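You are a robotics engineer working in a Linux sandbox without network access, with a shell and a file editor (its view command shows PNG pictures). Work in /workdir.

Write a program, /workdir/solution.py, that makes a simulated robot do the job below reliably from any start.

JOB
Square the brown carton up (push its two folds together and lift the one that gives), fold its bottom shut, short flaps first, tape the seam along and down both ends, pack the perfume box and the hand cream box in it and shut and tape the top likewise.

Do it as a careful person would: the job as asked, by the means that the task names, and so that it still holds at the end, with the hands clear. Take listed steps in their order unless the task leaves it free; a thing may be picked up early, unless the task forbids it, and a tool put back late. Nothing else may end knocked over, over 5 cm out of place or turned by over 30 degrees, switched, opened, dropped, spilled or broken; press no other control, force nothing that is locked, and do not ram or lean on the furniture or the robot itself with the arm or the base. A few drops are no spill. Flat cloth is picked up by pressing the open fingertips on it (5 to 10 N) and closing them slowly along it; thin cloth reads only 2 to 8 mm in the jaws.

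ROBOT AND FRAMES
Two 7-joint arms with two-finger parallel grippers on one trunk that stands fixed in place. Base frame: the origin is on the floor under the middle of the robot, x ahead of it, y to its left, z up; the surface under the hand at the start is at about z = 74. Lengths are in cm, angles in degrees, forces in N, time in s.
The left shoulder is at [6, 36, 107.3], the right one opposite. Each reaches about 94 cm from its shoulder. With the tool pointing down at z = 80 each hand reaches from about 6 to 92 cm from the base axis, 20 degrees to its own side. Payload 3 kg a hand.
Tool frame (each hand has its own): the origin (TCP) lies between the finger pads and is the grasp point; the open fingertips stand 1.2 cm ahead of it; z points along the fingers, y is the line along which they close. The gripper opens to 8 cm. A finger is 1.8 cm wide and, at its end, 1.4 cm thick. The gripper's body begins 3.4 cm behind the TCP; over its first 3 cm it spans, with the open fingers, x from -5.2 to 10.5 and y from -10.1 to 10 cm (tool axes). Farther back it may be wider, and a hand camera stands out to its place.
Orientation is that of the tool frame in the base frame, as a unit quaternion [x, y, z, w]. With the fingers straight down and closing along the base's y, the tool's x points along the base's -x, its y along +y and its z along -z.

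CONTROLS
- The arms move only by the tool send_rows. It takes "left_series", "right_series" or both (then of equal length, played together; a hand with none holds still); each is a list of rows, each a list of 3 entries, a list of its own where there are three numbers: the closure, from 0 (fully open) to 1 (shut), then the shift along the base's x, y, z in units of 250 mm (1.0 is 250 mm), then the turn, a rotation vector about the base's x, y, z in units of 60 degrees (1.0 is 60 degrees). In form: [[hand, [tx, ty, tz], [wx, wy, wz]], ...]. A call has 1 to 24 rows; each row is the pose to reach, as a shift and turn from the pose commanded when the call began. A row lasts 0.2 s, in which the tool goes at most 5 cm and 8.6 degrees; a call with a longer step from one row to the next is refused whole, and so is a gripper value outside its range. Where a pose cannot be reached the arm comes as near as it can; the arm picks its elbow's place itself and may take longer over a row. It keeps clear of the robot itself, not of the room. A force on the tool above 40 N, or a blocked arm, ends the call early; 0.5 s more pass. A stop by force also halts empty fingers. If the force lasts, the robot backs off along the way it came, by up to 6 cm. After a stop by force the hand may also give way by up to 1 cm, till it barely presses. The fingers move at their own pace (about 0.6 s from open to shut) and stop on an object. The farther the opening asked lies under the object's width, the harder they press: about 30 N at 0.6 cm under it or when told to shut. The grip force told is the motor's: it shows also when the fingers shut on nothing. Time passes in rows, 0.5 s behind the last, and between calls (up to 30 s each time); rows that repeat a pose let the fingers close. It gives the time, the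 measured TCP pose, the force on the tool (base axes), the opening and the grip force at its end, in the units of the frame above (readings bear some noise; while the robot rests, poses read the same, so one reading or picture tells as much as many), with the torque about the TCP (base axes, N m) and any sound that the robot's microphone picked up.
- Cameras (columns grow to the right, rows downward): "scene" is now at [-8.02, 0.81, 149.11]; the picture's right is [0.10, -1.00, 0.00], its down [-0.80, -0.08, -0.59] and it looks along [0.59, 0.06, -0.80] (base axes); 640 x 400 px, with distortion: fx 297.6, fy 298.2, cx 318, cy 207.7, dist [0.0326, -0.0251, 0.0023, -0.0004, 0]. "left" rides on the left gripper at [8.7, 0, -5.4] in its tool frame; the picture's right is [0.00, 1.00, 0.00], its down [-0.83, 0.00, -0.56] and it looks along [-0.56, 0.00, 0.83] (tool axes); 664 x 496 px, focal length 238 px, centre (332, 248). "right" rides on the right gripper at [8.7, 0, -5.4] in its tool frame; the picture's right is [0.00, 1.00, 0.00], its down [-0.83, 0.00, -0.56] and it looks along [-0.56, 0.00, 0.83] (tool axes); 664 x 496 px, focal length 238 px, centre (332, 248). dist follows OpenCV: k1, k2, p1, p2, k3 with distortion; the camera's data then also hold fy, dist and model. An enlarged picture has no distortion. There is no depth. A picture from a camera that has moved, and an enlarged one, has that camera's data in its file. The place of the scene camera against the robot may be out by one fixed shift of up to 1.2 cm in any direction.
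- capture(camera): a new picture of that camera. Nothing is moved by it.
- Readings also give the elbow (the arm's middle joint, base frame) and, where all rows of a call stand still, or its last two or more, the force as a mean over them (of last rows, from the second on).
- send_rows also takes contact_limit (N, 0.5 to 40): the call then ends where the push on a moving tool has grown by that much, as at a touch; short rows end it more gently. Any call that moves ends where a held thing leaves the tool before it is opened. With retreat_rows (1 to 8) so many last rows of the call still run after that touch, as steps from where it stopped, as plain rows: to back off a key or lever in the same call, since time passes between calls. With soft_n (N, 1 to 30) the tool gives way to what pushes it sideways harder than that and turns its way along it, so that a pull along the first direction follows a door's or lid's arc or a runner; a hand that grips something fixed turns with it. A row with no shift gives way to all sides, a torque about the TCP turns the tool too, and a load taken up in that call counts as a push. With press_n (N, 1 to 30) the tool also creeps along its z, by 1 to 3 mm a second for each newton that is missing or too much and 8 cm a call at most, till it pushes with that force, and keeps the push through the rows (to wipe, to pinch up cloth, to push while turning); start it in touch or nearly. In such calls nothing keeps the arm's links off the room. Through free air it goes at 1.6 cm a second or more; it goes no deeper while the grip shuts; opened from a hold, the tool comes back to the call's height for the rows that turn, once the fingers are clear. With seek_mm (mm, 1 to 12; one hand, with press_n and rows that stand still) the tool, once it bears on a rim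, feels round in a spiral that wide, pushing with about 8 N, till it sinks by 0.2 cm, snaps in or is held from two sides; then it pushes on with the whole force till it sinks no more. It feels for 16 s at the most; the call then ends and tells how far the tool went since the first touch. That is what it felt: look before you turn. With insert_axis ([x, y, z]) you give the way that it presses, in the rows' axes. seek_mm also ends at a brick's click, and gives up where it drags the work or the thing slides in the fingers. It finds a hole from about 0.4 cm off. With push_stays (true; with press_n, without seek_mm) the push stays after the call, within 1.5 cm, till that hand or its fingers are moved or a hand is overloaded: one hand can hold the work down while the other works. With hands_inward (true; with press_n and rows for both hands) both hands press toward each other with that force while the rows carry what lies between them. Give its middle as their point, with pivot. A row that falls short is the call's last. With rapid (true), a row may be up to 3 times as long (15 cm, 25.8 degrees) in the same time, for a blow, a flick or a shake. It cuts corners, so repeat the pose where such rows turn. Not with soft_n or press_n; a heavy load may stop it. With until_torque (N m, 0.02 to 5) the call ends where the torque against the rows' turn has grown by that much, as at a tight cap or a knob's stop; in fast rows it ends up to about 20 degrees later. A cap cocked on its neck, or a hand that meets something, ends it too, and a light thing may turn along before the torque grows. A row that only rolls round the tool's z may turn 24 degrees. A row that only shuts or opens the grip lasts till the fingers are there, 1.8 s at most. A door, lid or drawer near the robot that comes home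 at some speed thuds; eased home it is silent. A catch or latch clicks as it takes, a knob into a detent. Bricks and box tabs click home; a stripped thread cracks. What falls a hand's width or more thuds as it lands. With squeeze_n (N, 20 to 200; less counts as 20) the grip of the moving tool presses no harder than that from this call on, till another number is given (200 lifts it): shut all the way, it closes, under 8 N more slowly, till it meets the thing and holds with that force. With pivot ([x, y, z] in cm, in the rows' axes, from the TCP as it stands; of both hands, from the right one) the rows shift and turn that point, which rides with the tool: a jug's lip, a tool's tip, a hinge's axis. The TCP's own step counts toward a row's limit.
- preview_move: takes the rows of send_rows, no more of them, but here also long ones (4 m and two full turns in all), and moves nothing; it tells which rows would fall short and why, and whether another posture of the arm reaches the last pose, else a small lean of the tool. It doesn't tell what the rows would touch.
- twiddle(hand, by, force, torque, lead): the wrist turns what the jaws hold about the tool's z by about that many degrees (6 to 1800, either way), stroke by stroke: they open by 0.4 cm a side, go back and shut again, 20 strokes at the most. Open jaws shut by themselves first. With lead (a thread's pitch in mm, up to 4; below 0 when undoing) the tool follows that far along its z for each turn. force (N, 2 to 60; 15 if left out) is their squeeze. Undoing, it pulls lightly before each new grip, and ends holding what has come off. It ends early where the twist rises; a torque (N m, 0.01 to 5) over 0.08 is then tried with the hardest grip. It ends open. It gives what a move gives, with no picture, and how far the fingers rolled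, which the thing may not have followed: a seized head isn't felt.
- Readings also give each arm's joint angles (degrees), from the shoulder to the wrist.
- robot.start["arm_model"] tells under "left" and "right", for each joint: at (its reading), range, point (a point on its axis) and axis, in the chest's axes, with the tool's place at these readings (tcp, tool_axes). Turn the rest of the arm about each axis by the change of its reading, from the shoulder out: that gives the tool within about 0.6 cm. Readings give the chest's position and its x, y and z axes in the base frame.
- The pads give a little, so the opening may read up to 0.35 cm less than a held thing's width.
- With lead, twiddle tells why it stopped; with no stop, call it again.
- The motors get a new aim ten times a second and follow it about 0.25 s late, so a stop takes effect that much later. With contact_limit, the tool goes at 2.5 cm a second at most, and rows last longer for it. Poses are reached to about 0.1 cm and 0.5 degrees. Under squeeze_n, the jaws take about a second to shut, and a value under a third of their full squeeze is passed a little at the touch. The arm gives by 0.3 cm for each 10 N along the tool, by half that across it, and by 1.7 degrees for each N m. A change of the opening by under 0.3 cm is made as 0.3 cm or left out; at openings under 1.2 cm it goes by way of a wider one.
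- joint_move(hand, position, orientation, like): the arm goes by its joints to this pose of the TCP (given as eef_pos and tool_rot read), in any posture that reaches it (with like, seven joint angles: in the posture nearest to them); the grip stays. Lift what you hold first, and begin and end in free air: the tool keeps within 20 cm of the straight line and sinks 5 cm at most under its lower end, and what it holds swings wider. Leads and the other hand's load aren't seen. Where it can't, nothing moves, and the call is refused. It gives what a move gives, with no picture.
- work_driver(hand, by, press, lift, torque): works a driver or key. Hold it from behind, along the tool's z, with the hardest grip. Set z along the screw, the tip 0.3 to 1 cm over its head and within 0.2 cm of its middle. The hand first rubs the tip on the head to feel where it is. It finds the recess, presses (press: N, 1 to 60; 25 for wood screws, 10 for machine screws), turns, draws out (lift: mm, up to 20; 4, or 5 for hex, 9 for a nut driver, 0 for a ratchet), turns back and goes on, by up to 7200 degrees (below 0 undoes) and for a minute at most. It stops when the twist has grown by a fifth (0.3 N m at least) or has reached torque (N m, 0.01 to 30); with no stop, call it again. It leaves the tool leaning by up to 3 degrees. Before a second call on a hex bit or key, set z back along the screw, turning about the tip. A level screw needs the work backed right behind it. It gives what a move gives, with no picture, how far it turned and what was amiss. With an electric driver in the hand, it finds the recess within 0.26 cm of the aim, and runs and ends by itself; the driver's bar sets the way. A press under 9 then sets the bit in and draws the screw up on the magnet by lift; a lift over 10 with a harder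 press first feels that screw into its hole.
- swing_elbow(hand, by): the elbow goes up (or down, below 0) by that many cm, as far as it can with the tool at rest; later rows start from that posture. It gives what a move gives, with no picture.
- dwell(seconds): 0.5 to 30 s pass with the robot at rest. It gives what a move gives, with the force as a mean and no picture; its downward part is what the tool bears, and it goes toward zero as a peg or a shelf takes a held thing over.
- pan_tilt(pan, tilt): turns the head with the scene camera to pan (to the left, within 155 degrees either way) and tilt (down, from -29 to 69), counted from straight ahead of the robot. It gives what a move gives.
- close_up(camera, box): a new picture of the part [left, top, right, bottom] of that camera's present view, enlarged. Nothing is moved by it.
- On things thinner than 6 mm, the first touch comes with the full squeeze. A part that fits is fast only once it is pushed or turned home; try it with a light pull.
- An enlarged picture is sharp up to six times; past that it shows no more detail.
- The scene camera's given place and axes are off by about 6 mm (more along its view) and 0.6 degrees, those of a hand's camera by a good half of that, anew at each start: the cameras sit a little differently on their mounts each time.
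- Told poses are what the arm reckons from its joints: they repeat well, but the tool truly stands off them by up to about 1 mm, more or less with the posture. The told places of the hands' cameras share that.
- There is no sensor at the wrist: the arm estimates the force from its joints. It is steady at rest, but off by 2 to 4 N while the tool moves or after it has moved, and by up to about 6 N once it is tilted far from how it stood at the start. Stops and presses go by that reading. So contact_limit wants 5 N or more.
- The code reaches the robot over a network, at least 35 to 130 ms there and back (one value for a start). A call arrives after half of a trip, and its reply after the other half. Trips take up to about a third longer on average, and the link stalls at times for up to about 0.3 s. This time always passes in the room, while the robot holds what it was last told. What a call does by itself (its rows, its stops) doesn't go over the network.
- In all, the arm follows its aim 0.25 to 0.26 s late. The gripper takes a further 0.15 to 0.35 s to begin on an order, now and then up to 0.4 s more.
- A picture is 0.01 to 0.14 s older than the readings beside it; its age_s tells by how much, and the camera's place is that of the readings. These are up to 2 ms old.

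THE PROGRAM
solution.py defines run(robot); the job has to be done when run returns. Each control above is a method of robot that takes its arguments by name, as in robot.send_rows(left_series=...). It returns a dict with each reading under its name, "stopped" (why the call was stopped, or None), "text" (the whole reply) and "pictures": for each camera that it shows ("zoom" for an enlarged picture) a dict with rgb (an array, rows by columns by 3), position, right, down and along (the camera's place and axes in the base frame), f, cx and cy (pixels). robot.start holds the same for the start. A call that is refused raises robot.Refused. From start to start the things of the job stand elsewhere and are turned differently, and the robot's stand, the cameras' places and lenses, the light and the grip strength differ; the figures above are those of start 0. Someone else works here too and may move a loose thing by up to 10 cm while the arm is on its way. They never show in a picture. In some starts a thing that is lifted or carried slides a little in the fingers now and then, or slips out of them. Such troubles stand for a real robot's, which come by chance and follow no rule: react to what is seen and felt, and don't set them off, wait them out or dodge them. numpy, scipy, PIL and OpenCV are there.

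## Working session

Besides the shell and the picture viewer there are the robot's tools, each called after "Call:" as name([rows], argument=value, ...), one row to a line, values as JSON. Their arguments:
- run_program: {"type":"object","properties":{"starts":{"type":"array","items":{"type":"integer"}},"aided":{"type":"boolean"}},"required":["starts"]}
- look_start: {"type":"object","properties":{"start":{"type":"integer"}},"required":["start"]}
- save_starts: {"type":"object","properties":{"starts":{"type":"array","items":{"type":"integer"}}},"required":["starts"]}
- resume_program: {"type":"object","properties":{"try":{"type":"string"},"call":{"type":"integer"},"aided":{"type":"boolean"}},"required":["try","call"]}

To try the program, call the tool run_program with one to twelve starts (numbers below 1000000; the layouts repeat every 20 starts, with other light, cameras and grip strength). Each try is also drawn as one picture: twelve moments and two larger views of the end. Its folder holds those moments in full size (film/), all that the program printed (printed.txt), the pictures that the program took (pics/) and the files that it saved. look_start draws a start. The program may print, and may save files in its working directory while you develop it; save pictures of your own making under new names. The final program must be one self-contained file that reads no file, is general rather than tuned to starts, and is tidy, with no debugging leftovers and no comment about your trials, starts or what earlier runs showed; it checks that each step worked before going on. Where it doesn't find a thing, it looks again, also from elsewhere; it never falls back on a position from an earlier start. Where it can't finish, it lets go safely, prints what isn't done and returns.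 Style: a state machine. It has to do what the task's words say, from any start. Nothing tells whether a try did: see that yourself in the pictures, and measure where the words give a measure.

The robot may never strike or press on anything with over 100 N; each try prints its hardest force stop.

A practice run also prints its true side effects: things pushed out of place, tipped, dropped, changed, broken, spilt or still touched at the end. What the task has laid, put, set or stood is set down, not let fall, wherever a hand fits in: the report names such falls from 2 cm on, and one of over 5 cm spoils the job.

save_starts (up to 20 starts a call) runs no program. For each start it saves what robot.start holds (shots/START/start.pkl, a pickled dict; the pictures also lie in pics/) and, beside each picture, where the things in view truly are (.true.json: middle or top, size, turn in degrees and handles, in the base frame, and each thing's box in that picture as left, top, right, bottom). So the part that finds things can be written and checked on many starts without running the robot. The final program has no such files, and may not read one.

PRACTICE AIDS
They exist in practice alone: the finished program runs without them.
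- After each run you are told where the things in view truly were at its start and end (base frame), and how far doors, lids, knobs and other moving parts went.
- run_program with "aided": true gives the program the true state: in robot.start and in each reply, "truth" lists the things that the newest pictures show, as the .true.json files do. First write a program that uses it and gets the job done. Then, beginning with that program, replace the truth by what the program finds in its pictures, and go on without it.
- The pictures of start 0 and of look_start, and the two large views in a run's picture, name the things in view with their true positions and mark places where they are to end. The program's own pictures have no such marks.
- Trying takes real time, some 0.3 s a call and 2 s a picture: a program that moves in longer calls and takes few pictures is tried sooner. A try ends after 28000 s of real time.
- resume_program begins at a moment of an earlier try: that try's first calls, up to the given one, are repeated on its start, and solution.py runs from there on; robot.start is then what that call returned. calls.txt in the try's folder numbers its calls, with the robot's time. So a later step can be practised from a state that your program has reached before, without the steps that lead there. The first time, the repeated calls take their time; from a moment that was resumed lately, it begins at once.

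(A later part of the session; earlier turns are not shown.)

```bash
cd /workdir; cat dev/src/20_vision.py dev/src/35_eyes.py
```

```text
# ---------------------------------------------------------------- what things look like
# A model is a list of convex solids, each given by points in the frame of the thing's spot.

def block(xs, ys, zs):
    return np.array([[x, y, z] for x in xs for y in ys for z in zs], float)


def flat_model():
    return [block(np.linspace(-FLAT_HALF, FLAT_HALF, 21), (-OPEN_END, OPEN_END), (0.2, 1.05))]


def tube_model(angle):
    """The carton lying on a long wall, its short walls standing at this angle."""
    wall = block((-HALF_LENGTH, HALF_LENGTH), (-OPEN_END, OPEN_END), [0])
    rise = heading(angle) * (WIDTH + CARD)
    return [np.vstack([wall, wall + [rise[0], 0, rise[1] + CARD]])]


def flap_points(outward, angle, radii, sideways, middle):
    """Points on the outer face of an upper flap; outward is its wall's direction from the middle."""
    half, wall = (HALF_WIDTH, LONG_WALL) if outward % 180 else (HALF_LENGTH, SHORT_WALL)
    points = block([CARD / 2], sideways, radii) @ turn(Y, -angle).T + [half - CARD / 2, 0, middle + wall / 2]
    return points @ turn(Z, outward).T


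def carton_model(stance, short, long):
    """The carton with the flaps of its upper end leaning inward by these angles."""
    if stance == 'flat':
        return flat_model()
    if stance == 'lying':
        return tube_model(short)
    if stance == 'on end':
        return [block((-SHUT_END, OPEN_END - 0.2), (-HALF_WIDTH, HALF_WIDTH), (0, 2 * HALF_LENGTH))]
    middle = MIDDLE_HEIGHT[stance]
    solids = [block((-HALF_LENGTH, HALF_LENGTH), (-HALF_WIDTH, HALF_WIDTH), (0, middle + SHORT_WALL / 2 + 0.2))]
    for outward, angle, half in ((0, short, WIDTH / 2), (180, short, WIDTH / 2),
                                 (90, long, LENGTH / 2), (270, long, LENGTH / 2)):
        solids.append(flap_points(outward, angle, (-0.3, FLAP), (-half, half), middle))
    return solids


def handle_points():
    return block(np.linspace(*GUN_HANDLE_X, 9), GUN_GRIP[1] + np.array([-0.5, 0.5]) * GUN_HANDLE, (-1.15, 1.15))


def gun_model(side=1):
    """The tape gun on the table; side -1 is with its other face up."""
    roll = [GUN_ROLL + heading(a) * GUN_ROLL_RADIUS + Z * z for a in range(0, 360, 15) for z in (-2.4, 2.4)]
    return [np.array(points) * [1, side, 1] + Z * GUN_HEIGHT / 2 for points in (roll, handle_points())]


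def box_model(name, floor=TRAY_FLOOR - TABLE):
    length, width, height = GOODS[name]
    return [block(np.linspace(-length / 2, length / 2, 7), (-width / 2, width / 2), (floor, floor + height))]


def placed(model, spot):
    R = turn(Z, spot.yaw)
    return [points @ R.T + spot.at() for points in model]


# Ranges of log(R / G) and log(G / B), counted from those of the bare table.
COLOURS = {'table': [(-0.035, 0.03, -0.1, 0.1)],
           'wood': [(-0.04, 0.07, -0.15, 0.15)],
           'card': [(0.075, 0.27, -0.12, 0.3)],
           'tape': [(0.15, 0.6, 0.33, 2.0)],
           'handle': [(0.5, 3.0, -0.7, 0.3)],
           'paper': [(-0.2, -0.045, -0.35, -0.03)],
           'perfume box': [(-0.04, 0.45, -1.6, -0.25)],
           'hand cream box': [(-1.0, -0.19, -0.3, 0.05)]}
COLOURS['carton'] = COLOURS['card'] + COLOURS['tape']
COLOURS['gun'] = COLOURS['handle'] + COLOURS['tape']


# ---------------------------------------------------------------- pictures

class View:
    """One picture without distortion, with its camera and its colours."""

    def __init__(self, picture, tint=(0.0, 0.0), shift=0.0):
        self.position = picture['position'] + shift
        self.axes = np.column_stack([picture[axis] for axis in ('right', 'down', 'along')])
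        self.focal, self.centre = picture['f'], np.array([picture['cx'], picture['cy']])
        logs = np.log(cv2.GaussianBlur(picture['rgb'].astype(np.float32), (0, 0), 1.2) + 2)
        self.light, self.chroma, self.tint = logs[..., 1], logs[..., :2] - logs[..., 1:], tint

    def mask(self, colour):
        red, yellow = np.moveaxis(self.chroma - self.tint, -1, 0)
        return np.any([(a < red) & (red < b) & (c < yellow) & (yellow < d) for a, b, c, d in COLOURS[colour]], 0)

    def pixels(self, points):
        """Where the points appear, and which of them lie before the camera."""
        local = (points - self.position) @ self.axes
        return self.centre + self.focal * local[..., :2] / np.maximum(local[..., 2:], 0.5), local[..., 2] > 0.5

    def sample(self, image, points):
        """The image's values at the points; nan where they are out of view."""
        pixels, before = self.pixels(points)
        column, row = np.moveaxis(np.rint(pixels).astype(int), -1, 0)
        seen = before & (column >= 0) & (column < image.shape[1]) & (row >= 0) & (row < image.shape[0])
        values = image[row * seen, column * seen].astype(float)
        values[~seen] = np.nan
        return values

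    def share(self, colour, points):
        return np.mean(self.sample(self.mask(colour), points) == 1)

    def silhouette(self, solids):
        canvas = np.zeros(self.light.shape, np.uint8)
        for points in solids:
            pixels, before = self.pixels(points)
            if before.sum() > 2:
                cv2.fillConvexPoly(canvas, cv2.convexHull(np.int32(pixels[before] * 16)), 1, shift=4)
        return canvas


def climb(merit, start, steps, levels):
    """The values near start with the highest merit, found by steps that halve."""
    best, top = np.array(start, float), merit(start)
    ways = np.array(list(itertools.product((0, 1, -1), repeat=len(steps))))[1:]
    for level in range(levels):
        gained = True
        while gained:
            gained = False
            for move in ways * steps / 2 ** level:
                value = merit(best + move)
                if value > top:
                    best, top, gained = best + move, value, True
    return best


class Match:
    """How well the silhouettes of models cover one colour in some views."""

    def __init__(self, views, colour):
        self.views, self.masks = views, [view.mask(colour) for view in views]
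        self.bare = [view.mask('wood') for view in views]
        self.scores = [np.where(mask, 1, np.where(bare, -1, -0.5)).astype(np.float32)
                       for mask, bare in zip(self.masks, self.bare)]

    def merit(self, solids):
        return sum(cv2.sumElems(cv2.copyTo(score, view.silhouette(solids)))[0]
                   for view, score in zip(self.views, self.scores))

    def faults(self, solids):
        """The shares of the silhouettes that lack the colour, that show wood, and of their rims that have it."""
        counts = np.zeros(5)
        for view, mask, bare in zip(self.views, self.masks, self.bare):
            inside = view.silhouette(solids)
            width = 2 * int(0.04 * math.sqrt(inside.sum())) + 3
            rim = cv2.dilate(inside, np.ones((width, width), np.uint8)) > inside
            counts += [inside.sum(), (inside > mask).sum(), (inside & bare).sum(), rim.sum(), (rim & mask).sum()]
        area, lacking, wood, rim, spilt = counts + 1
        return lacking / area, wood / area, spilt / rim

    def accepts(self, solids):
        lacking, wood, spilt = self.faults(solids)
        return lacking < 0.5 and wood < 0.14 and spilt < 0.4

    def fit(self, model, guesses):
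        """The spot near one of the guesses at which the model matches best."""
        def merit(values):
            return self.merit(placed(model, Spot(*values)))
        rough = [climb(merit, guess, (2, 2, 8), 2) for guess in guesses]
        return Spot(*climb(merit, max(rough, key=merit), (1, 1, 4), 5))


# ---------------------------------------------------------------- reading the table

SCENE_BOX = np.array([0, 0, 640, 400])
CELL = 0.5
PLAN = np.stack(np.meshgrid(np.arange(15, 130, CELL), np.arange(-95, 55, CELL), [TABLE], indexing='ij'), -1)[:, :, 0]


def commonest_tint(view):
    """The colour of the bare table: the commonest one on its plane."""
    chroma = view.sample(view.chroma, PLAN[40:180, 40:-30]).reshape(-1, 2)
    counts, reds, yellows = np.histogram2d(*chroma[~np.isnan(chroma[:, 0])].T, 200, [(-0.4, 0.6), (-0.25, 0.75)])
    red, yellow = np.unravel_index(cv2.GaussianBlur(counts, (0, 0), 3).argmax(), counts.shape)
    return np.array([reds[red:red + 2].mean(), yellows[yellow:yellow + 2].mean()])


def patches(view, colour, height=0.0, within=True, gap=1):
    """The largest connected patches of a colour on the table's plan, across gaps of so many cells."""
    mask = ((view.sample(view.mask(colour), PLAN + Z * height) == 1) & within).astype(np.uint8)
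    for operation, size in ((cv2.MORPH_CLOSE, gap), (cv2.MORPH_OPEN, 3)):
        mask = cv2.morphologyEx(mask, operation, np.ones((size, size)))
    _, labels, stats, _ = cv2.connectedComponentsWithStats(mask)
    return [labels == label for label in 1 + np.argsort(-stats[1:, cv2.CC_STAT_AREA])[:3]]


def table_top(view):
    """How far ahead the table top begins, past its dark front face, and the plan's cells that it covers."""
    wood = patches(view, 'wood')
    if not wood:
        raise Trouble('the table is not in view')
    strip = PLAN[:, np.abs(PLAN[0, :, 1]) < 36]
    covered = (view.sample(view.mask('wood') | view.mask('card'), strip) == 1).mean(1) > 0.6
    first = np.convolve(covered, np.ones(12), 'valid').argmax()
    light = np.median(np.nan_to_num(view.sample(view.light, strip[first:first + 16])), 1)
    edge = strip[first + 1 + np.argmax(light[2:] - light[:-2]), 0, 0]
    hull = cv2.convexHull(cv2.findNonZero(wood[0].astype(np.uint8)))
    return edge, (cv2.fillConvexPoly(np.zeros(PLAN.shape[:2], np.uint8), hull, 1) > 0) & (PLAN[..., 0] > edge - 1)


def leaflet_foot(view, top, edge):
    """The middle of the standing leaflet's front edge, facing away from the robot."""
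    found = patches(view, 'paper', within=top & np.all(np.abs(PLAN - [edge + 52, -15, TABLE]) < [15, 38, 1], -1), gap=9)
    if not found:
        return None
    columns = np.flatnonzero(found[0].any(0))
    foot = PLAN[found[0].argmax(0)[columns], columns]
    foot = foot[len(foot) // 4:-len(foot) // 4]
    slope, offset = theilslopes(foot[:, 0], foot[:, 1], method='joint')[:2]
    y = foot[:, 1].mean()
    return Spot(offset + slope * y, y, -math.degrees(math.atan(slope)))


def slot_contrast(view, flat):
    """How clearly the slots between the flaps show where they lie if the short wall is on the left."""
    lines = np.array([[flat.at(WIDTH - FLAT_HALF + along, across, TABLE + 1.0)
                       for across in np.r_[-11.5:-5.5:0.25, 5.5:11.5:0.25]] for along in np.arange(-1.5, 1.6, 0.1)])
    light = np.nan_to_num(view.sample(view.light, lines)).mean(1)
    return np.median(light) - light.min()


# ---------------------------------------------------------------- looking

Sight = namedtuple('Sight', 'kind spot view')


class Eyes:
    """Takes the pictures and finds the things in them."""

    def __init__(self, robot):
        self.robot = robot
        self.head = robot.start['head pan, tilt']
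        self.tints, self.shift = {}, np.zeros(3)
        self.overview, self.top = None, True

    def take(self, camera, points=None):
        """A new view; that of the scene camera is enlarged round the points, if any are given."""
        if camera in HANDS:
            view = View(self.robot.capture(camera=camera)['pictures'][camera])
        else:
            box = SCENE_BOX
            if points is not None:
                pixels = self.overview.pixels(points)[0]
                box = np.r_[np.clip(pixels.min(0) - 40, 0, box[2:] - 80), np.clip(pixels.max(0) + 40, 80, box[2:])]
            picture = self.robot.close_up(camera=camera, box=[int(v) for v in box])['pictures']['zoom']
            view = View(picture, shift=self.shift)
        if camera not in self.tints:
            self.tints[camera] = commonest_tint(view)
        view.tint = self.tints[camera]
        return view

    def lookouts(self):
        """Views of the whole table from one place after another."""
        for camera in ('scene',) + HANDS:
            yield self.take(camera)
        pan, tilt = self.head
        for aside in (-30, 30):
            self.robot.pan_tilt(pan=pan + aside, tilt=tilt)
            view = self.take('scene')
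            self.robot.pan_tilt(pan=pan, tilt=tilt)
            yield view

    def survey(self):
        """The table's near edge and the spots of the leaflet, the goods, the gun and the flat carton."""
        self.tints, self.shift = {}, np.zeros(3)
        self.overview, views = self.take('scene'), [self.take(hand) for hand in HANDS]
        edge, self.top = table_top(self.overview)
        leaflet = leaflet_foot(self.overview, self.top, edge)
        things = {name: (self.box(name), box_model(name)) for name in GOODS}
        things.update(gun=(self.gun().spot, gun_model()), carton=(self.flat(), flat_model()))
        closer = {name: self.near(views, name, model, spot) for name, (spot, model) in things.items()}
        self.calibrate(closer['carton'], things['carton'][0], 3.5)
        spots = {name: closer[name] or Spot(*(spot.at() + self.shift)[:2], spot.yaw) for name, (spot, _) in things.items()}
        gun, flat = spots.pop('gun'), spots.pop('carton')
        return edge + self.shift[0], leaflet, spots, gun, flat

    def best(self, views, colour, models, guesses, witnesses=()):
        """Which of the models matches best, and where; None if none does. Witnesses only help to choose."""
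        match, jury = Match(views, colour), Match([*views, *witnesses], colour)
        spots = {kind: match.fit(model, guesses[kind]) for kind, model in models.items() if guesses[kind]}
        solids = {kind: placed(models[kind], spot) for kind, spot in spots.items() if self.on_table(spot)}
        kind = max(solids, key=lambda kind: jury.merit(solids[kind]), default=None)
        return Sight(kind, spots[kind], views[0]) if solids and match.accepts(solids[kind]) else None

    def on_table(self, spot):
        return np.any(self.top & (np.linalg.norm(PLAN - spot.at(), axis=-1) < 1))

    def search(self, name, colour, models, yaws, witnesses=()):
        """Find a thing anywhere on the table, in any of its models and near any of the yaws."""
        for view in self.lookouts():
            guesses = {kind: [Spot(*PLAN[patch].mean(0)[:2], yaw) for yaw in yaws
                              for patch in patches(view, colour, np.vstack(model)[:, 2].mean(), self.top)]
                       for kind, model in models.items()}
            sight = self.best([view], colour, models, guesses, witnesses)
            if sight:
                return sight
        raise Trouble('the %s is nowhere to be seen' % name)

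    def near(self, views, colour, model, guess):
        """Where a thing is that was last known at the guess; None if it isn't thereabouts."""
        sight = self.best(views, colour, {0: model}, {0: [guess]})
        return sight and sight.spot

    def flat(self):
        """Find the flat carton; its spot points from the short wall on top toward the long one."""
        rough = self.search('carton', 'card', {0: flat_model()}, range(0, 180, 30)).spot
        view = self.take('scene', outline(rough, FLAT_HALF, OPEN_END))
        spot = self.near([view], 'card', flat_model(), rough) or rough
        return max(spot, spot.moved(yaw=180), key=lambda spot: slot_contrast(view, spot))

    def from_hands(self, hands, name, model, guess):
        """Where the hands' cameras see a thing that should be at the guess."""
        spot = self.near([self.take(hand) for hand in hands], name, model, guess)
        if not (spot and spot.near(guess, 6, 25)):
            raise Trouble('the %s is not where it should be' % name)
        return spot

    def calibrate(self, true, seen, doubt):
        """Correct the scene camera's place by a thing whose true place is known, unless they differ too much."""
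        agree = bool(true) and true.near(seen, doubt, 6)
        if agree:
            self.shift = self.shift + true.at() - seen.at()
        return agree

    def gun(self):
        return self.search('tape gun', 'gun', {side: gun_model(side) for side in (1, -1)}, range(0, 360, 30))

    def box(self, name):
        rough = self.search(name, name, {0: box_model(name)}, range(0, 180, 45)).spot
        return self.near([self.take('scene', outline(rough, 1, 1))], name, box_model(name), rough) or rough

    def carton(self, expected):
        """Which of the expected stages the carton is in, and where; each is given with its likely spot."""
        models = {stage: carton_model(*stage) for stage in expected}
        view = self.take('scene', np.vstack([np.vstack(placed(models[stage], spot)) for stage, spot in expected.items()]))
        guesses = {stage: [spot.moved(yaw=yaw) for yaw in (0, -30, 30)] for stage, spot in expected.items()}
        yaws = [spot.yaw + yaw for spot in expected.values() for yaw in (0, -45, 45)]
        witnesses = [self.take(hand) for hand in HANDS if len({stage.stance for stage in expected}) > 1]
        return (self.best([view], 'carton', models, guesses, witnesses)
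                or self.search('carton', 'carton', models, yaws, witnesses))


def wall_angle(view, tube):
    """The angle at which the lying carton's short walls stand, and its spot."""
    match = Match([view], 'carton')

    def merit(values):
        return match.merit(placed(tube_model(values[3]), Spot(*values[:3])))
    *spot, angle = max((climb(merit, [*tube, angle], (1, 1, 3, 6), 4) for angle in (30, 60, 90)), key=merit)
    return angle, Spot(*spot)


def short_flap_angles(view, spot, middle):
    """Where the lit side edges of the folded short flaps stand out against the far wall's inside."""
    angles, found = np.arange(40, 115, 2), []
    for outward in (0, 180):
        def contrast(angle):
            side = (WIDTH / 2 - 0.3) * (1 if outward == 0 else -1)
            edge = placed([flap_points(outward, angle, np.linspace(3, 7, 12), [side], middle)], spot)[0]
            return np.nanmean(view.sample(view.light, edge - 0.5 * spot.across) - view.sample(view.light, edge + 0.5 * Z))
        contrasts = np.nan_to_num([contrast(angle) for angle in angles])
        found.append(angles[contrasts >= contrasts.max() - 0.2 * abs(contrasts.max())].mean())
    return found


def tape_points(spot, top):
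    """Points that the tape must cover: on the seam, the near wall and the far wall."""
    sides = (-0.5, 0, 0.5)
    seam = [spot.at(along, across, top) for along in np.linspace(-10, 10, 21) for across in sides]
    near, far = ([spot.at(end * HALF_LENGTH, across, top - depth) for depth in np.linspace(1.3, 5.3, 11)
                  for across in sides] for end in (1, -1))
    return np.array(seam), np.array(near), np.array(far)
```

```bash
cd /workdir; cat dev/src/30_poses.py dev/src/38_roller.py dev/src/dev_tail.py; cat dev/build.sh dev/sum.sh dev/lg.sh
```

```text
# ---------------------------------------------------------------- where the hands go

FOLD_YAW = 245.0        # the carton's direction while its short flaps are folded and while it is packed
FOLD_GAP = 1.3          # how far outside the flat carton's folds the fingers come down


def drag_pose(hand, middle, line_yaw, height):
    """Shut fingers on the flat carton, on either side of a middle point, cameras outward."""
    outward = line_yaw + (180 if hand == 'left' else 0)
    p = middle + heading(outward) * 10
    to_shoulder = np.append(SHOULDER[hand][:2] - p[:2], 0)
    R = tool(outward, yaw_of(to_shoulder), float(np.clip(3 * (np.linalg.norm(to_shoulder) - 75), 10, 20)))
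    return Pose(np.array([p[0], p[1], TABLE + height]) - R[:, 2] * TIP, R)


def fold_pose(hand, flat, place, lean):
    """The inner edge of the shut fingertips at a place in one of the flat carton's folds."""
    R = tool(flat.yaw - 180, flat.yaw + (180 if hand == 'left' else 0), lean)
    return Pose(place - R @ [PAD * SIDE[hand], 0, TIP], R)


def fold_slide(angle):
    """How far the carton is slid to the right as it opens, so that the hands stay apart."""
    return np.interp(angle, [40, 42, 46, 72], [0, 0.3, 1, 11])


def fold_place(flat, angle):
    """Where the right fold is when the short walls stand at this angle."""
    arc = heading(angle) * WIDTH
    return flat.at(LENGTH - FLAT_HALF + arc[0] + fold_slide(angle), 0, TABLE + CARD + arc[1])


def opening_pose(hand, flat, angle, bite):
    """A hand on its fold of the opening carton, pushed in by bite."""
    if hand == 'right':
        return fold_pose(hand, flat, fold_place(flat, angle) - bite * flat.along, 6)
    place = flat.at(fold_slide(angle) + bite - FLAT_HALF, 0, TABLE + np.interp(angle, [40, 44], [0.35, 1.1]))
    return fold_pose(hand, flat, place, np.interp(angle, [50, 62, 84], [6, 12, 28]))


class Tumble(namedtuple('Tumble', 'half near far half_height side height roll dip')):
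    """A quarter turn of the carton, pinched between both hands; its near face goes up.

    half: half the distance between the pinched walls. near, far, half_height: the carton's outline
    round its middle, seen along the pinch. side, height: where the fingers touch, toward the robot
    and up from the middle. roll, dip: how the hands are turned at first and how far they point down.
    """
    CLOSURE = 0.625

    def pose(self, hand, start, end, share, gap, lift):
        """start and end are spots whose yaw points from the left hand to the right one."""
        spot = start.toward(end, share)
        axis, near = spot.along, -spot.across
        tip = turn(axis, -90 * share)
        foot = min((tip @ (near * a + Z * b))[2] for a in (self.near, -self.far)
                   for b in (-self.half_height[0], self.half_height[1]))
        outward = spot.yaw + (180 if hand == 'left' else 0)
        R = turn(axis, self.roll) @ tool(outward + 180, outward, 90 - self.dip)
        p = heading(outward) * (self.half + gap) + near * self.side + Z * self.height - R @ [PAD, 0, TIP]
        return Pose(spot.at(z=TABLE - foot + lift) + tip @ p, tip @ R)


STAND_UP = Tumble(HALF_LENGTH + 0.05, OPEN_END, OPEN_END, (HALF_WIDTH, HALF_WIDTH), 1.2, 3.4, 30, 7)
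ONTO_END = Tumble(HALF_WIDTH, HALF_LENGTH, HALF_LENGTH, (OPEN_END, SHUT_END), 4.5, 1.5, 30, 10)
ONTO_BOTTOM = Tumble(HALF_WIDTH, OPEN_END, SHUT_END, (HALF_LENGTH, HALF_LENGTH), 4.2, 5.0, 90, 15)


def flap_pose(hinge, outward, angle, radius, gap, R, edges, face=1):
    """Fingertip edges against a flap that leans inward by angle: on its outer face (1) or inner (-1)."""
    c, s = math.cos(math.radians(angle)), math.sin(math.radians(angle))
    along, normal = Z * c - heading(outward) * s, face * (heading(outward) * c + Z * s)
    edges = np.array(edges) @ R.T
    return Pose(hinge + along * (radius - edges.mean(0) @ along)
                + normal * (CARD / 2 + gap - (edges @ normal).min()), R)


def short_flap_pose(hand, spot, middle, angle, gap=0.0, radius=None):
    """The inner finger of an open hand on a short flap; middle is the height of the walls' middle."""
    outward = spot.yaw + (180 if hand == 'left' else 0)
    hinge = spot.at(SIDE[hand] * (LENGTH + CARD) / 2, 0, middle + SHORT_WALL / 2)
    radius = radius or np.interp(angle, [0, 70, 135], [5.5, 4.5, 3.6])
    edges = [[0, SIDE[hand] * y, TIP] for y in (4.0, 5.4)]
    return flap_pose(hinge, outward, angle, radius, gap, tool(spot.yaw - 90, outward, 15), edges)


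def long_flap_pose(hand, spot, middle, angle, gap=0.0, radius=None, face=1):
    """Both fingers of an open hand on a long flap."""
    outward = spot.yaw + 90 * SIDE[hand]
    hinge = spot.at(0, SIDE[hand] * (WIDTH + CARD) / 2, middle + LONG_WALL / 2)
    radius = radius or np.interp(angle, [0, 90], [5.5, 4.4])
    for lean in range(25 if face > 0 else 15, -1, -1):
        pose = flap_pose(hinge, outward, angle, radius, gap, tool(outward, outward, lean),
                         [[-PAD, 0, TIP], [PAD, 0, TIP]], face)
        if in_reach(hand, pose):
            break
    return pose


def holding_pose(spot, along, z, lean):
    """The open left hand with a finger on each long flap, its lowest edge at z."""
    R = tool(spot.yaw - 25, spot.yaw - 25, lean)
    p = spot.at(along) - R[:, 2] * TIP
    return Pose(np.array([p[0], p[1], z - (R @ [PAD, 0, TIP])[2]]), R)


def gun_grip_pose(gun, side=1):
    return Pose(gun.at(GUN_GRIP[0], side * GUN_GRIP[1], TABLE + GUN_HEIGHT / 2), tool(gun.yaw + 180))


def gun_raising(gun):
    """Poses that tip the gun up over its nose, so that the grip never bears it level, and turn the hand to the right."""
    start, poses = gun_grip_pose(gun).p, []
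    for share in np.linspace(0, 1, 21):
        rise, run, _ = heading(90 - 80 * share)
        height = (GUN_NOSE - GUN_GRIP[0]) * rise + GUN_HEIGHT / 2 * run + 0.3 + 3 * share ** 3
        yaw = np.interp(share, [0, 0.7], [gun.yaw, -90])
        poses.append(Pose(np.append(start[:2], TABLE + height), turn(Z, yaw) @ turn(Y, 80 * share) @ tool(180)))
    return poses


def gun_axes(spot, angle):
    """The gun's axes over the seam; angle is that of its nose below the way along the seam."""
    c, s = math.cos(math.radians(angle)), math.sin(math.radians(angle))
    return np.column_stack([c * spot.along - s * Z, -s * spot.along - c * Z, spot.across])


def roller_pose(spot, along, z, angle):
    """The right hand's pose that puts the gun's roller at this place over the seam."""
    axes = gun_axes(spot, angle)
    return Pose(spot.at(along, 0, z) + axes @ (GUN_GRIP - GUN_ROLLER), axes @ tool(180))


def roller_place(pose):
    return pose.p + pose.R @ tool(180).T @ (GUN_ROLLER - GUN_GRIP)


def box_pose(box, top):
    """The left hand on a box's sides, camera toward the box's yaw and tilted up to clear the carton's rim."""
    return Pose(box.at(0.6, 0, top - 0.8), tool(box.yaw, box.yaw + 180, 18))


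# ---------------------------------------------------------------- room on the table

def hand_points():
    fingers = [[x, y, z] for x in (-0.9, 0.9) for y in (-1.6, 0, 1.6) for z in (TIP, -1.5)]
    body = [[x, y, z] for x in (-1.9, 1.9) for y in np.linspace(-10.1, 10.1, 7) for z in (-3.4, -7, -11)]
    blocks = [[x, y, z] for x in (-5.3, 7.3, 10.8) for y in (-2, 2) for z in (-4.8, -8.5)]
    wrist = [heading(a) * r + Z * z for a in range(0, 360, 45) for r, z in ((4.4, -11), (4.6, -16), (5.6, -21))]
    return np.array(fingers + body + blocks + wrist, float)


HAND_POINTS = hand_points()
Obstacle = namedtuple('Obstacle', 'spot half radius height')


def points_of(poses):
    return np.vstack([HAND_POINTS @ R.T + p for p, R in poses])


def outline(spot, half_along, half_across):
    steps = np.linspace(-1, 1, 13)
    rim = [(a, b) for a in steps for b in (-1, 1)] + [(a, b) for a in (-1, 1) for b in steps]
    return np.array([spot.at(a * half_along, b * half_across) for a, b in rim])


class Room:
    """What stands on the table, and where the carton can be worked on."""

    def __init__(self, edge, leaflet, goods, gun):
        self.edge = edge
        first, second = goods.values()
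        tray = Spot((first.x + second.x) / 2, (first.y + second.y) / 2, yaw_of(first.at() - second.at()))
        self.obstacles = [Obstacle(tray, np.array(TRAY_SIZE[:2]) / 2, 0, TRAY_SIZE[2] + 1.5)]
        self.obstacles += [Obstacle(goods[name], np.array(size[:2]) / 2, 0, TRAY_FLOOR - TABLE + size[2])
                           for name, size in GOODS.items()]
        self.obstacles += [Obstacle(gun.moved(*GUN_ROLL[:2]), (0, 0), GUN_ROLL_RADIUS, GUN_HEIGHT),
                           Obstacle(gun.moved(10.5, -3, -29), (4, 0), 2.2, GUN_HEIGHT),
                           Obstacle(gun.moved(-8.9, GUN_GRIP[1]), (6.4, 0), 1.2, 4.2)]
        if leaflet:
            self.obstacles.append(Obstacle(leaflet.moved(8), (8, 21), 0, 26))

    def clearance(self, points):
        """The least distance of these points (..., n, 3) from anything on the table."""
        least = np.inf
        for spot, half, radius, height in self.obstacles:
            local = (points - spot.at()) @ np.column_stack([spot.along, spot.across])
            beside = np.linalg.norm(np.maximum(np.abs(local) - half, 0), axis=-1) - radius
            above = points[..., 2] - TABLE - height
            distance = np.where(np.maximum(beside, above) < 0, np.maximum(beside, above),
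                                np.hypot(np.maximum(beside, 0), np.maximum(above, 0)))
            least = np.minimum(least, distance.min(-1))
        return least

    def roomiest(self, points, wish, xs, ys, enough=2.5, pull=0.05):
        """The place for points (given round the origin) that has room and lies near the wished one."""
        grid = np.array([[x, y, 0] for x in xs for y in ys], float)
        room = np.minimum(self.clearance(grid[:, None] + points), enough)
        return grid[np.argmax(room - pull * np.linalg.norm(grid[:, :2] - wish[:2], axis=1)), :2]

    def station(self):
        """Where the carton stands while it is closed, turned over and packed."""
        x = max(53.0, self.edge + 11)
        line = Spot(0, 0, FOLD_YAW)
        poses = [STAND_UP.pose(hand, line, line, 1, gap, 0) for hand in HANDS for gap in (0, 2.5)]
        poses += [short_flap_pose(hand, line, TABLE + SHUT_END, 160) for hand in HANDS]
        poses += [ONTO_BOTTOM.pose(hand, Spot(0, 0, 273), Spot(0, 0, 285), share, gap, 0)
                  for hand in HANDS for share in (0, 1) for gap in (0, 2.5)]
        points = np.vstack([points_of(poses)] + [outline(Spot(0, 0, yaw), HALF_LENGTH + 1, HALF_WIDTH + 1)
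                                                 for yaw in (195, 220, 245)])
        return Spot(*self.roomiest(points, (x, -13), [x], np.arange(-15, -8.9)), FOLD_YAW)

    def squaring_points(self, flat):
        tube = flat.moved(fold_slide(90) + 1 - WIDTH / 2)
        poses = [opening_pose(hand, flat, *way) for hand in HANDS for way in ((2, -FOLD_GAP), (84, 0))]
        poses += [STAND_UP.pose(hand, tube, tube, 0, gap, 0) for hand in HANDS for gap in (0, 3)]
        return np.vstack([points_of(poses), outline(flat, FLAT_HALF, OPEN_END)])

    def squaring_spot(self, station):
        """Where the flat carton should lie so that the hands can open it and pick it up."""
        xs, ys = np.arange(max(self.edge + 9, 43), max(self.edge + 14, 65)), np.arange(-25, -3.9)
        spots = [Spot(*self.roomiest(self.squaring_points(Spot(0, 0, yaw)), station, xs, ys), yaw)
                 for yaw in (250, 260, 270, 280)]
        return max(spots, key=lambda spot: min(self.clearance(self.squaring_points(spot)), 2.5)
                   - 0.05 * spot.distance(station) - 0.02 * abs(spot.yaw - 268))

    def drag_path(self, start, goal):
        """Spots through which the flat carton can be slid and turned to its goal."""
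        count = max(2, math.ceil(abs(goal.yaw - start.yaw) / 10))
        path = [start]
        for share in np.arange(count) / count:
            wish = start.toward(goal, share)
            if share == 0 and abs(goal.yaw - start.yaw) < 15:
                continue
            xs = [x for x in np.arange(-8, 8.1) + path[-1].x if self.edge + 9 < x] or [self.edge + 10]
            points = outline(Spot(0, 0, wish.yaw), FLAT_HALF, OPEN_END)
            path.append(Spot(*self.roomiest(points, wish, xs, np.arange(-8, 8.1) + path[-1].y, 2.0), wish.yaw))
        return path + [goal]


# ---------------------------------------------------------------- taping

class Roller:
    """Leads the gun's roller round the carton.

    A way is (along the seam from its middle, height over the top, angle of the gun's nose).
    On the walls a hard push levers the jaws apart, so they act as a spring: there the roller
    is sent ever deeper into the wall to keep its push up.
    """

    NEAR = HALF_LENGTH + GUN_ROLLER_RADIUS
    FAR = -NEAR
    TOP = GUN_ROLLER_RADIUS

    def __init__(self, arms, carton, top):
        self.arms, self.carton, self.top = arms, carton, top
        self.slide = 0.0        # how much farther the gun stands out of the hand than planned
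        self.wall = self.NEAR   # where the near wall is felt

    def pose(self, along, height, angle):
        pose = roller_pose(self.carton, along, self.top + height, angle)
        return pose.by(self.slide * pose.R[:, 0])

    def roll(self, *ways, step=0.5):
        self.arms.move('right', [self.pose(*way) for way in ways], step=step, hold=2)

    def lag(self):
        """How far the roller is held back from its aim, along the seam."""
        return (roller_place(self.arms.pose('right')) - roller_place(self.arms.aim['right'])) @ self.carton.along

    def go_behind(self):
        ready = self.pose(self.FAR - 2.5, 2, 100)
        beside = ready.by(11.5 * self.carton.across + 2.5 * self.carton.along)
        self.arms.move('right', [self.arms.aim['right'].at_height(ready.p[2]), beside, ready,
                                 self.pose(self.FAR - 2.5, -6.5, 100)])

    def climb_far_wall(self):
        """The gun stays upright here: leaning in, its frame would meet the top edge before the roller met the wall."""
        far = self.FAR
        self.roll((far - 1, -6.5, 94))
        free = self.lag()
        self.roll((far + 0.6, -6.5, 86), (far + 1.7, -6.5, 86))
        if free - self.lag() < 0.2:
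            raise Trouble('the roller did not meet the far wall')
        self.roll((far + 3.5, -1.8, 86), step=0.4)
        self.roll((far + 2.2, -0.5, 90), (far + 1.3, 1.0, 94), (far + 1.0, 2.8, 98), (far + 2.5, 2.8, 98))

    def start_seam(self):
        if not self.arms.touch('right', -Z, 2.8, step=0.08):
            raise Trouble('the roller did not meet the top')
        self.slide = roller_place(self.arms.pose('right'))[2] - self.top - self.TOP
        self.roll((self.FAR + 2.5, self.TOP - 0.12, 98), (-5, self.TOP - 0.12, 98))

    def finish_seam(self):
        self.roll((0, self.TOP - 0.17, 108), (5, self.TOP - 0.25, 120), (9, self.TOP - 0.3, 130), step=1)

    def descend_near_wall(self):
        near, top = self.NEAR, self.TOP
        self.roll((near - 1.6, top - 0.3, 140), (near - 0.8, top - 0.25, 145), (near + 0.6, top - 0.5, 150),
                  (near + 1.5, -0.5, 155), (near + 1.5, -1.7, 158))
        free, opening = self.lag(), self.arms.opening('right')
        for self.wall in np.arange(near + 0.5, near - 2, -0.25):
            self.roll((self.wall, -1.7, 158), step=0.25)
            if self.lag() - free > 0.24 or self.arms.opening('right') - opening > 0.06:
                return self.roll((self.wall - 0.35, -5.5, 158), step=0.4)
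        raise Trouble('the roller did not meet the near wall')

    def cut(self):
        """Tilt the gun until its blade meets the wall and the tape snaps."""
        self.arms.heard('snap')
        tilts = ((146, 0.7), (139, 0.85), (134, 0.9), (130, 0.9), (126, 0.9), (122, 0.8), (135, 1.7), (128, 1.8))
        for angle, deeper in tilts:
            self.roll((self.wall - deeper, -5.5, angle))
            if self.arms.heard('snap'):
                break
        else:
            print('the cut was not heard')
        self.roll((self.NEAR + 4, -5.5, 125), step=1)


import pickle, traceback, time, os
LOG=open('log.txt','w',buffering=1)
def log(*a): print(*a,file=LOG)
def f1(v): return '['+' '.join('%.1f'%x for x in v)+']' if v is not None else 'None'
def true_carton(T,stance):
    P=lambda n:T.get('brown carton'+n)
    if stance=='flat':
        t=P('') or P(' inside')
        if t is None: return None
        c=np.array(t['centre']) if 'centre' in t else np.array(t['top'])+4.3*heading(t['yaw']+90)
        return Spot(c[0],c[1],t['yaw']).moved(7.5)
    pairs=[(P(' left wall'),P(' right wall'),0),(P(''),P(' back wall'),90)]
    if stance=='lying' and P(''): return Spot(*P('')['centre'][:2],P('')['yaw'])
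    if stance=='on end': pairs=pairs[1:]
    for a,b,o in pairs:
        if a and b:
            a,b=np.array(a['centre']),np.array(b['centre']); return Spot(*((a+b)/2)[:2],yaw_of(b-a)+o)
class Proxy:
    def __init__(s,robot): s.r=robot; s.n=0; s.start=robot.start; s.Refused=robot.Refused; s.T={}; s.last=robot.start; s.ext=[0,0]; s.npic=0; s.state=''
    def __getattr__(s,k):
        def f(**a):
            s.n+=1; r=getattr(s.r,k)(**a)
            if 'left_elbow' in r: s.last=r; s.ext=[max(s.ext[0],r['left_elbow'][1]),min(s.ext[1],r['right_elbow'][1])]
            if k in('capture','close_up'):
                s.T={t['name']:t for t in r.get('truth',[])}
                for c,p in r['pictures'].items():
                    s.npic+=1; p=dict(p); p['png']=cv2.imencode('.png',p.pop('rgb'))[1]; pickle.dump(dict(pic=p,truth=s.T,call=s.n),open('%03d_%s_%s.pkl'%(s.n,s.state,c),'wb'))
            h=[l for l in r['text'].split('\n') if 'heard' in l and ('thud' in l or 'snap' in l or 'rip' not in l)]
            if h or (r.get('stopped') and 'as much as' not in r['stopped']): log('   #%d'%s.n,k,h,r.get('stopped'))
            return r
        return f
def note(a,tag):
    log('   %s'%tag,' | '.join('%s %s e%s F%s w%.2f g%.0f J%s'%(h[0],f1(a.pose(h).p),f1(a.pose(h).p-a.aim[h].p),f1(a.reply[h+'_wrist_force']),a.opening(h),a.reply[h+'_gripper_force'],[round(x) for x in a.reply[h+'_joint angles']]) for h in HANDS).replace(', ',','))
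def spy(owner,name,show):
    old=getattr(owner,name) if not isinstance(owner,dict) else owner[name]
    def new(*a,**k):
        t=time.process_time(); r=old(*a,**k); log('   ',name,show(r,*a,**k),'(%.1fs)'%(time.process_time()-t)); return r
    owner.__setitem__(name,new) if isinstance(owner,dict) else setattr(owner,name,new)
NAMES={'gun':'red tape gun'}
def truth_of(px,name,stance='flat',like=None):
    if name=='carton': t=true_carton(px.T,stance)
    else: t=px.T.get(NAMES.get(name,name)); t=t and Spot(*t['centre'][:2],t['yaw'])
    if not t or like is None: return ''
    t=t.facing(like.yaw); d=like.at()-t.at(); return 'err(al %.2f ac %.2f yaw %.1f)'%(d@like.along,d@like.across,like.yaw-t.yaw)
def angles(px): return ' '.join(sorted(''.join(w[0] if w!='back' else 'K' for w in n.split()[2:])+'=%.0f'%t['now'] for n,t in px.T.items() if 'now' in t and abs(t['now'])>1.5))
RESUME=None
def run(robot):
    px=Proxy(robot); job=Job(px); state=job.survey; G=globals()
    spy(Eyes,'from_hands',lambda r,s,h,n,m,g:'%s %s guess %s %s'%(n,f1(r),f1(g),truth_of(px,n,like=r)))
    spy(Eyes,'survey',lambda r,s:'edge %.1f leaflet %s goods %s gun %s flat %s shift %s %s'%(r[0],f1(r[1]),[f1(v) for v in r[2].values()],f1(r[3]),f1(r[4]),f1(s.shift),truth_of(px,'carton',like=r[4])))
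    spy(Eyes,'carton',lambda r,s,e:'%s %s planned %s %s %s'%(tuple(r.kind),f1(r.spot),f1(e[r.kind]),truth_of(px,'carton',r.kind.stance,r.spot),angles(px)))
    old_best=Eyes.best
    def best(s,views,colour,models,guesses,witnesses=()):
        r=old_best(s,views,colour,models,guesses,witnesses)
        if witnesses:
            m=Match(views,colour); sp={k:m.fit(models[k],guesses[k]) for k in models if guesses[k]}
            log('    jury',{str(k[0] if isinstance(k,tuple) else k):[int(Match([v],colour).merit(placed(models[k],sp[k]))/100) for v in [*views,*witnesses]] for k in sp})
        return r
    Eyes.best=best
    spy(Eyes,'gun',lambda r,s:'%s %s %s'%(r.kind,f1(r.spot),truth_of(px,'gun',like=r.spot)))
    spy(Eyes,'box',lambda r,s,n:'%s %s'%(f1(r),truth_of(px,n,like=r)))
    spy(Eyes,'calibrate',lambda r,s,*a:'%s %s'%(r,f1(s.shift)))
    spy(G,'wall_angle',lambda r,*a:'%.0f %s'%(r[0],f1(r[1]))); spy(G,'short_flap_angles',lambda r,*a:f1(r)); spy(View,'share',lambda r,*a:'%.2f'%r)
    spy(Roller,'roll',lambda r,s,*w,**k:'%s lag %.2f dz %.2f F%s w%.2f g%.0f slide %.2f %s'%(f1(w[-1]),s.lag(),(s.arms.pose('right').p-s.arms.aim['right'].p)[2],f1(s.arms.reply['right_wrist_force']),s.arms.opening('right'),s.arms.reply['right_gripper_force'],s.slide,s.arms.reply['text'].count('rip,')+s.arms.reply['text'].count(': rip')))
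    spy(Arms,'touch',lambda r,s,h,*a,**k:'%s %s z %.2f w%.2f'%(r,h,s.pose(h).p[2],s.opening(h)))
    if RESUME:
        d=pickle.load(open(RESUME,'rb')); px.n=d.pop('n'); state=getattr(job,d.pop('state')); job.arms.closure=d.pop('closure'); e=d.pop('eyes')
        job.eyes.tints,job.eyes.shift,job.eyes.top=e[:3]; job.eyes.overview=View.__new__(View); job.eyes.overview.__dict__.update(e[3])
        job.room=Room.__new__(Room); job.room.edge,ob=d.pop('room'); job.room.obstacles=[Obstacle(Spot(*o[0]),*o[1:]) for o in ob]
        job.station,job.carton,job.gun_home=(Spot(*d[k]) for k in('station','carton','gun_home')); job.stage=Stage(*d['stage']); job.expected={Stage(*k):Spot(*v) for k,v in d['expected'].items()}
        job.gun_away,job.packed,job.done=d['gun_away'],d['packed'],d['done']
        if 'prepare' in G: state=prepare(job,state) or state
    try:
        while state:
            px.state=state.__name__; log('STATE #%d t=%.0f'%(px.n,px.last['time']),px.state,'elbows %.0f %.0f'%tuple(px.ext)); px.ext=[0,0]
            if job.room and px.state!='check_tape':
                o=job.eyes.overview.__dict__
                pickle.dump(dict(n=px.n,state=px.state,closure=job.arms.closure,eyes=(job.eyes.tints,job.eyes.shift,job.eyes.top,{k:o[k] for k in('position','axes','focal','centre')}),room=(job.room.edge,[(tuple(o[0]),)+tuple(o[1:]) for o in job.room.obstacles]),station=tuple(job.station),carton=tuple(job.carton),gun_home=tuple(job.gun_home),stage=tuple(job.stage),expected={tuple(k):tuple(v) for k,v in job.expected.items()},gun_away=job.gun_away,packed=job.packed,done=job.done),open('S%d_%s.st'%(px.n,px.state),'wb'))
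            state=job.step(state)
            if state==job.recover:
                note(job.arms,'TROUBLE'); log(job.arms.reply['text'][:400])
                if G.get('STOP'): break
    except Exception as e:
        log(traceback.format_exc()); print('CRASH in',px.state,repr(e)[:300])
# build.sh [final | EXTRA_FILE]
cd /workdir/dev/src; F="10_base.py 20_vision.py 30_poses.py 35_eyes.py 38_roller.py 40_job.py"
if [ "$1" = final ]; then cat $F > /workdir/solution.py; else cat $F dev_tail.py $1 > /workdir/solution.py; fi; python3 -m py_compile /workdir/solution.py
#!/bin/bash
# sum.sh RUN : one short block per start
for d in /workdir/runs/$1_start*; do
python3 - $d <<'PY'
import sys,re,os
d=sys.argv[1]; L=open(d+'/log.txt').read().split('\n')
st=[l.split()[3] for l in L if l.startswith('STATE')]
ab=''.join({'place_flat':'p','square':'Q','stand_up':'U','fold_short_flaps':'s','fold_long_flaps':'l','take_gun':'g','tape':'T','return_gun':'r','turn_onto_end':'e','turn_onto_bottom':'b','open_top':'o','pack':'P','recover':'!','fetch_gun':'F','give_up':'X','report':'.','check_tape':'c','flip_gun':'V'}.get(s,'') for s in st)
g=[re.search(r' g(\d+)',l).group(1) for l in L if l.startswith('    roll')]
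errs=[tuple(map(float,m.groups())) for l in L if l.startswith('    carton') for m in [re.search(r'err\(al (\S+) ac (\S+) yaw (\S+)\)',l)] if m]
print(os.path.basename(d),ab,'grip',g[:1],'shares',' '.join(l.split()[1] for l in L if l.startswith('    share')),'maxerr',[max(abs(e[i]) for e in errs) for i in range(3)] if errs else '', 'elbow',max(int(l.split()[-2]) for l in L if l.startswith('STATE')))
for l in L:
    if ('stopped' in l or 'thud' in l) and l.startswith('   #') or 'Traceback' in l: print('    ',l[:170])
PY
done
#!/bin/bash
# lg.sh RUN START [grep -E pattern] ; default: everything but roller lines
f=/workdir/runs/$1_start$2/log.txt
if [ -n "$3" ]; then grep -E "$3" $f | cut -c1-${4:-220}; else grep -v "^    roll" $f | cut -c1-220; fi
```

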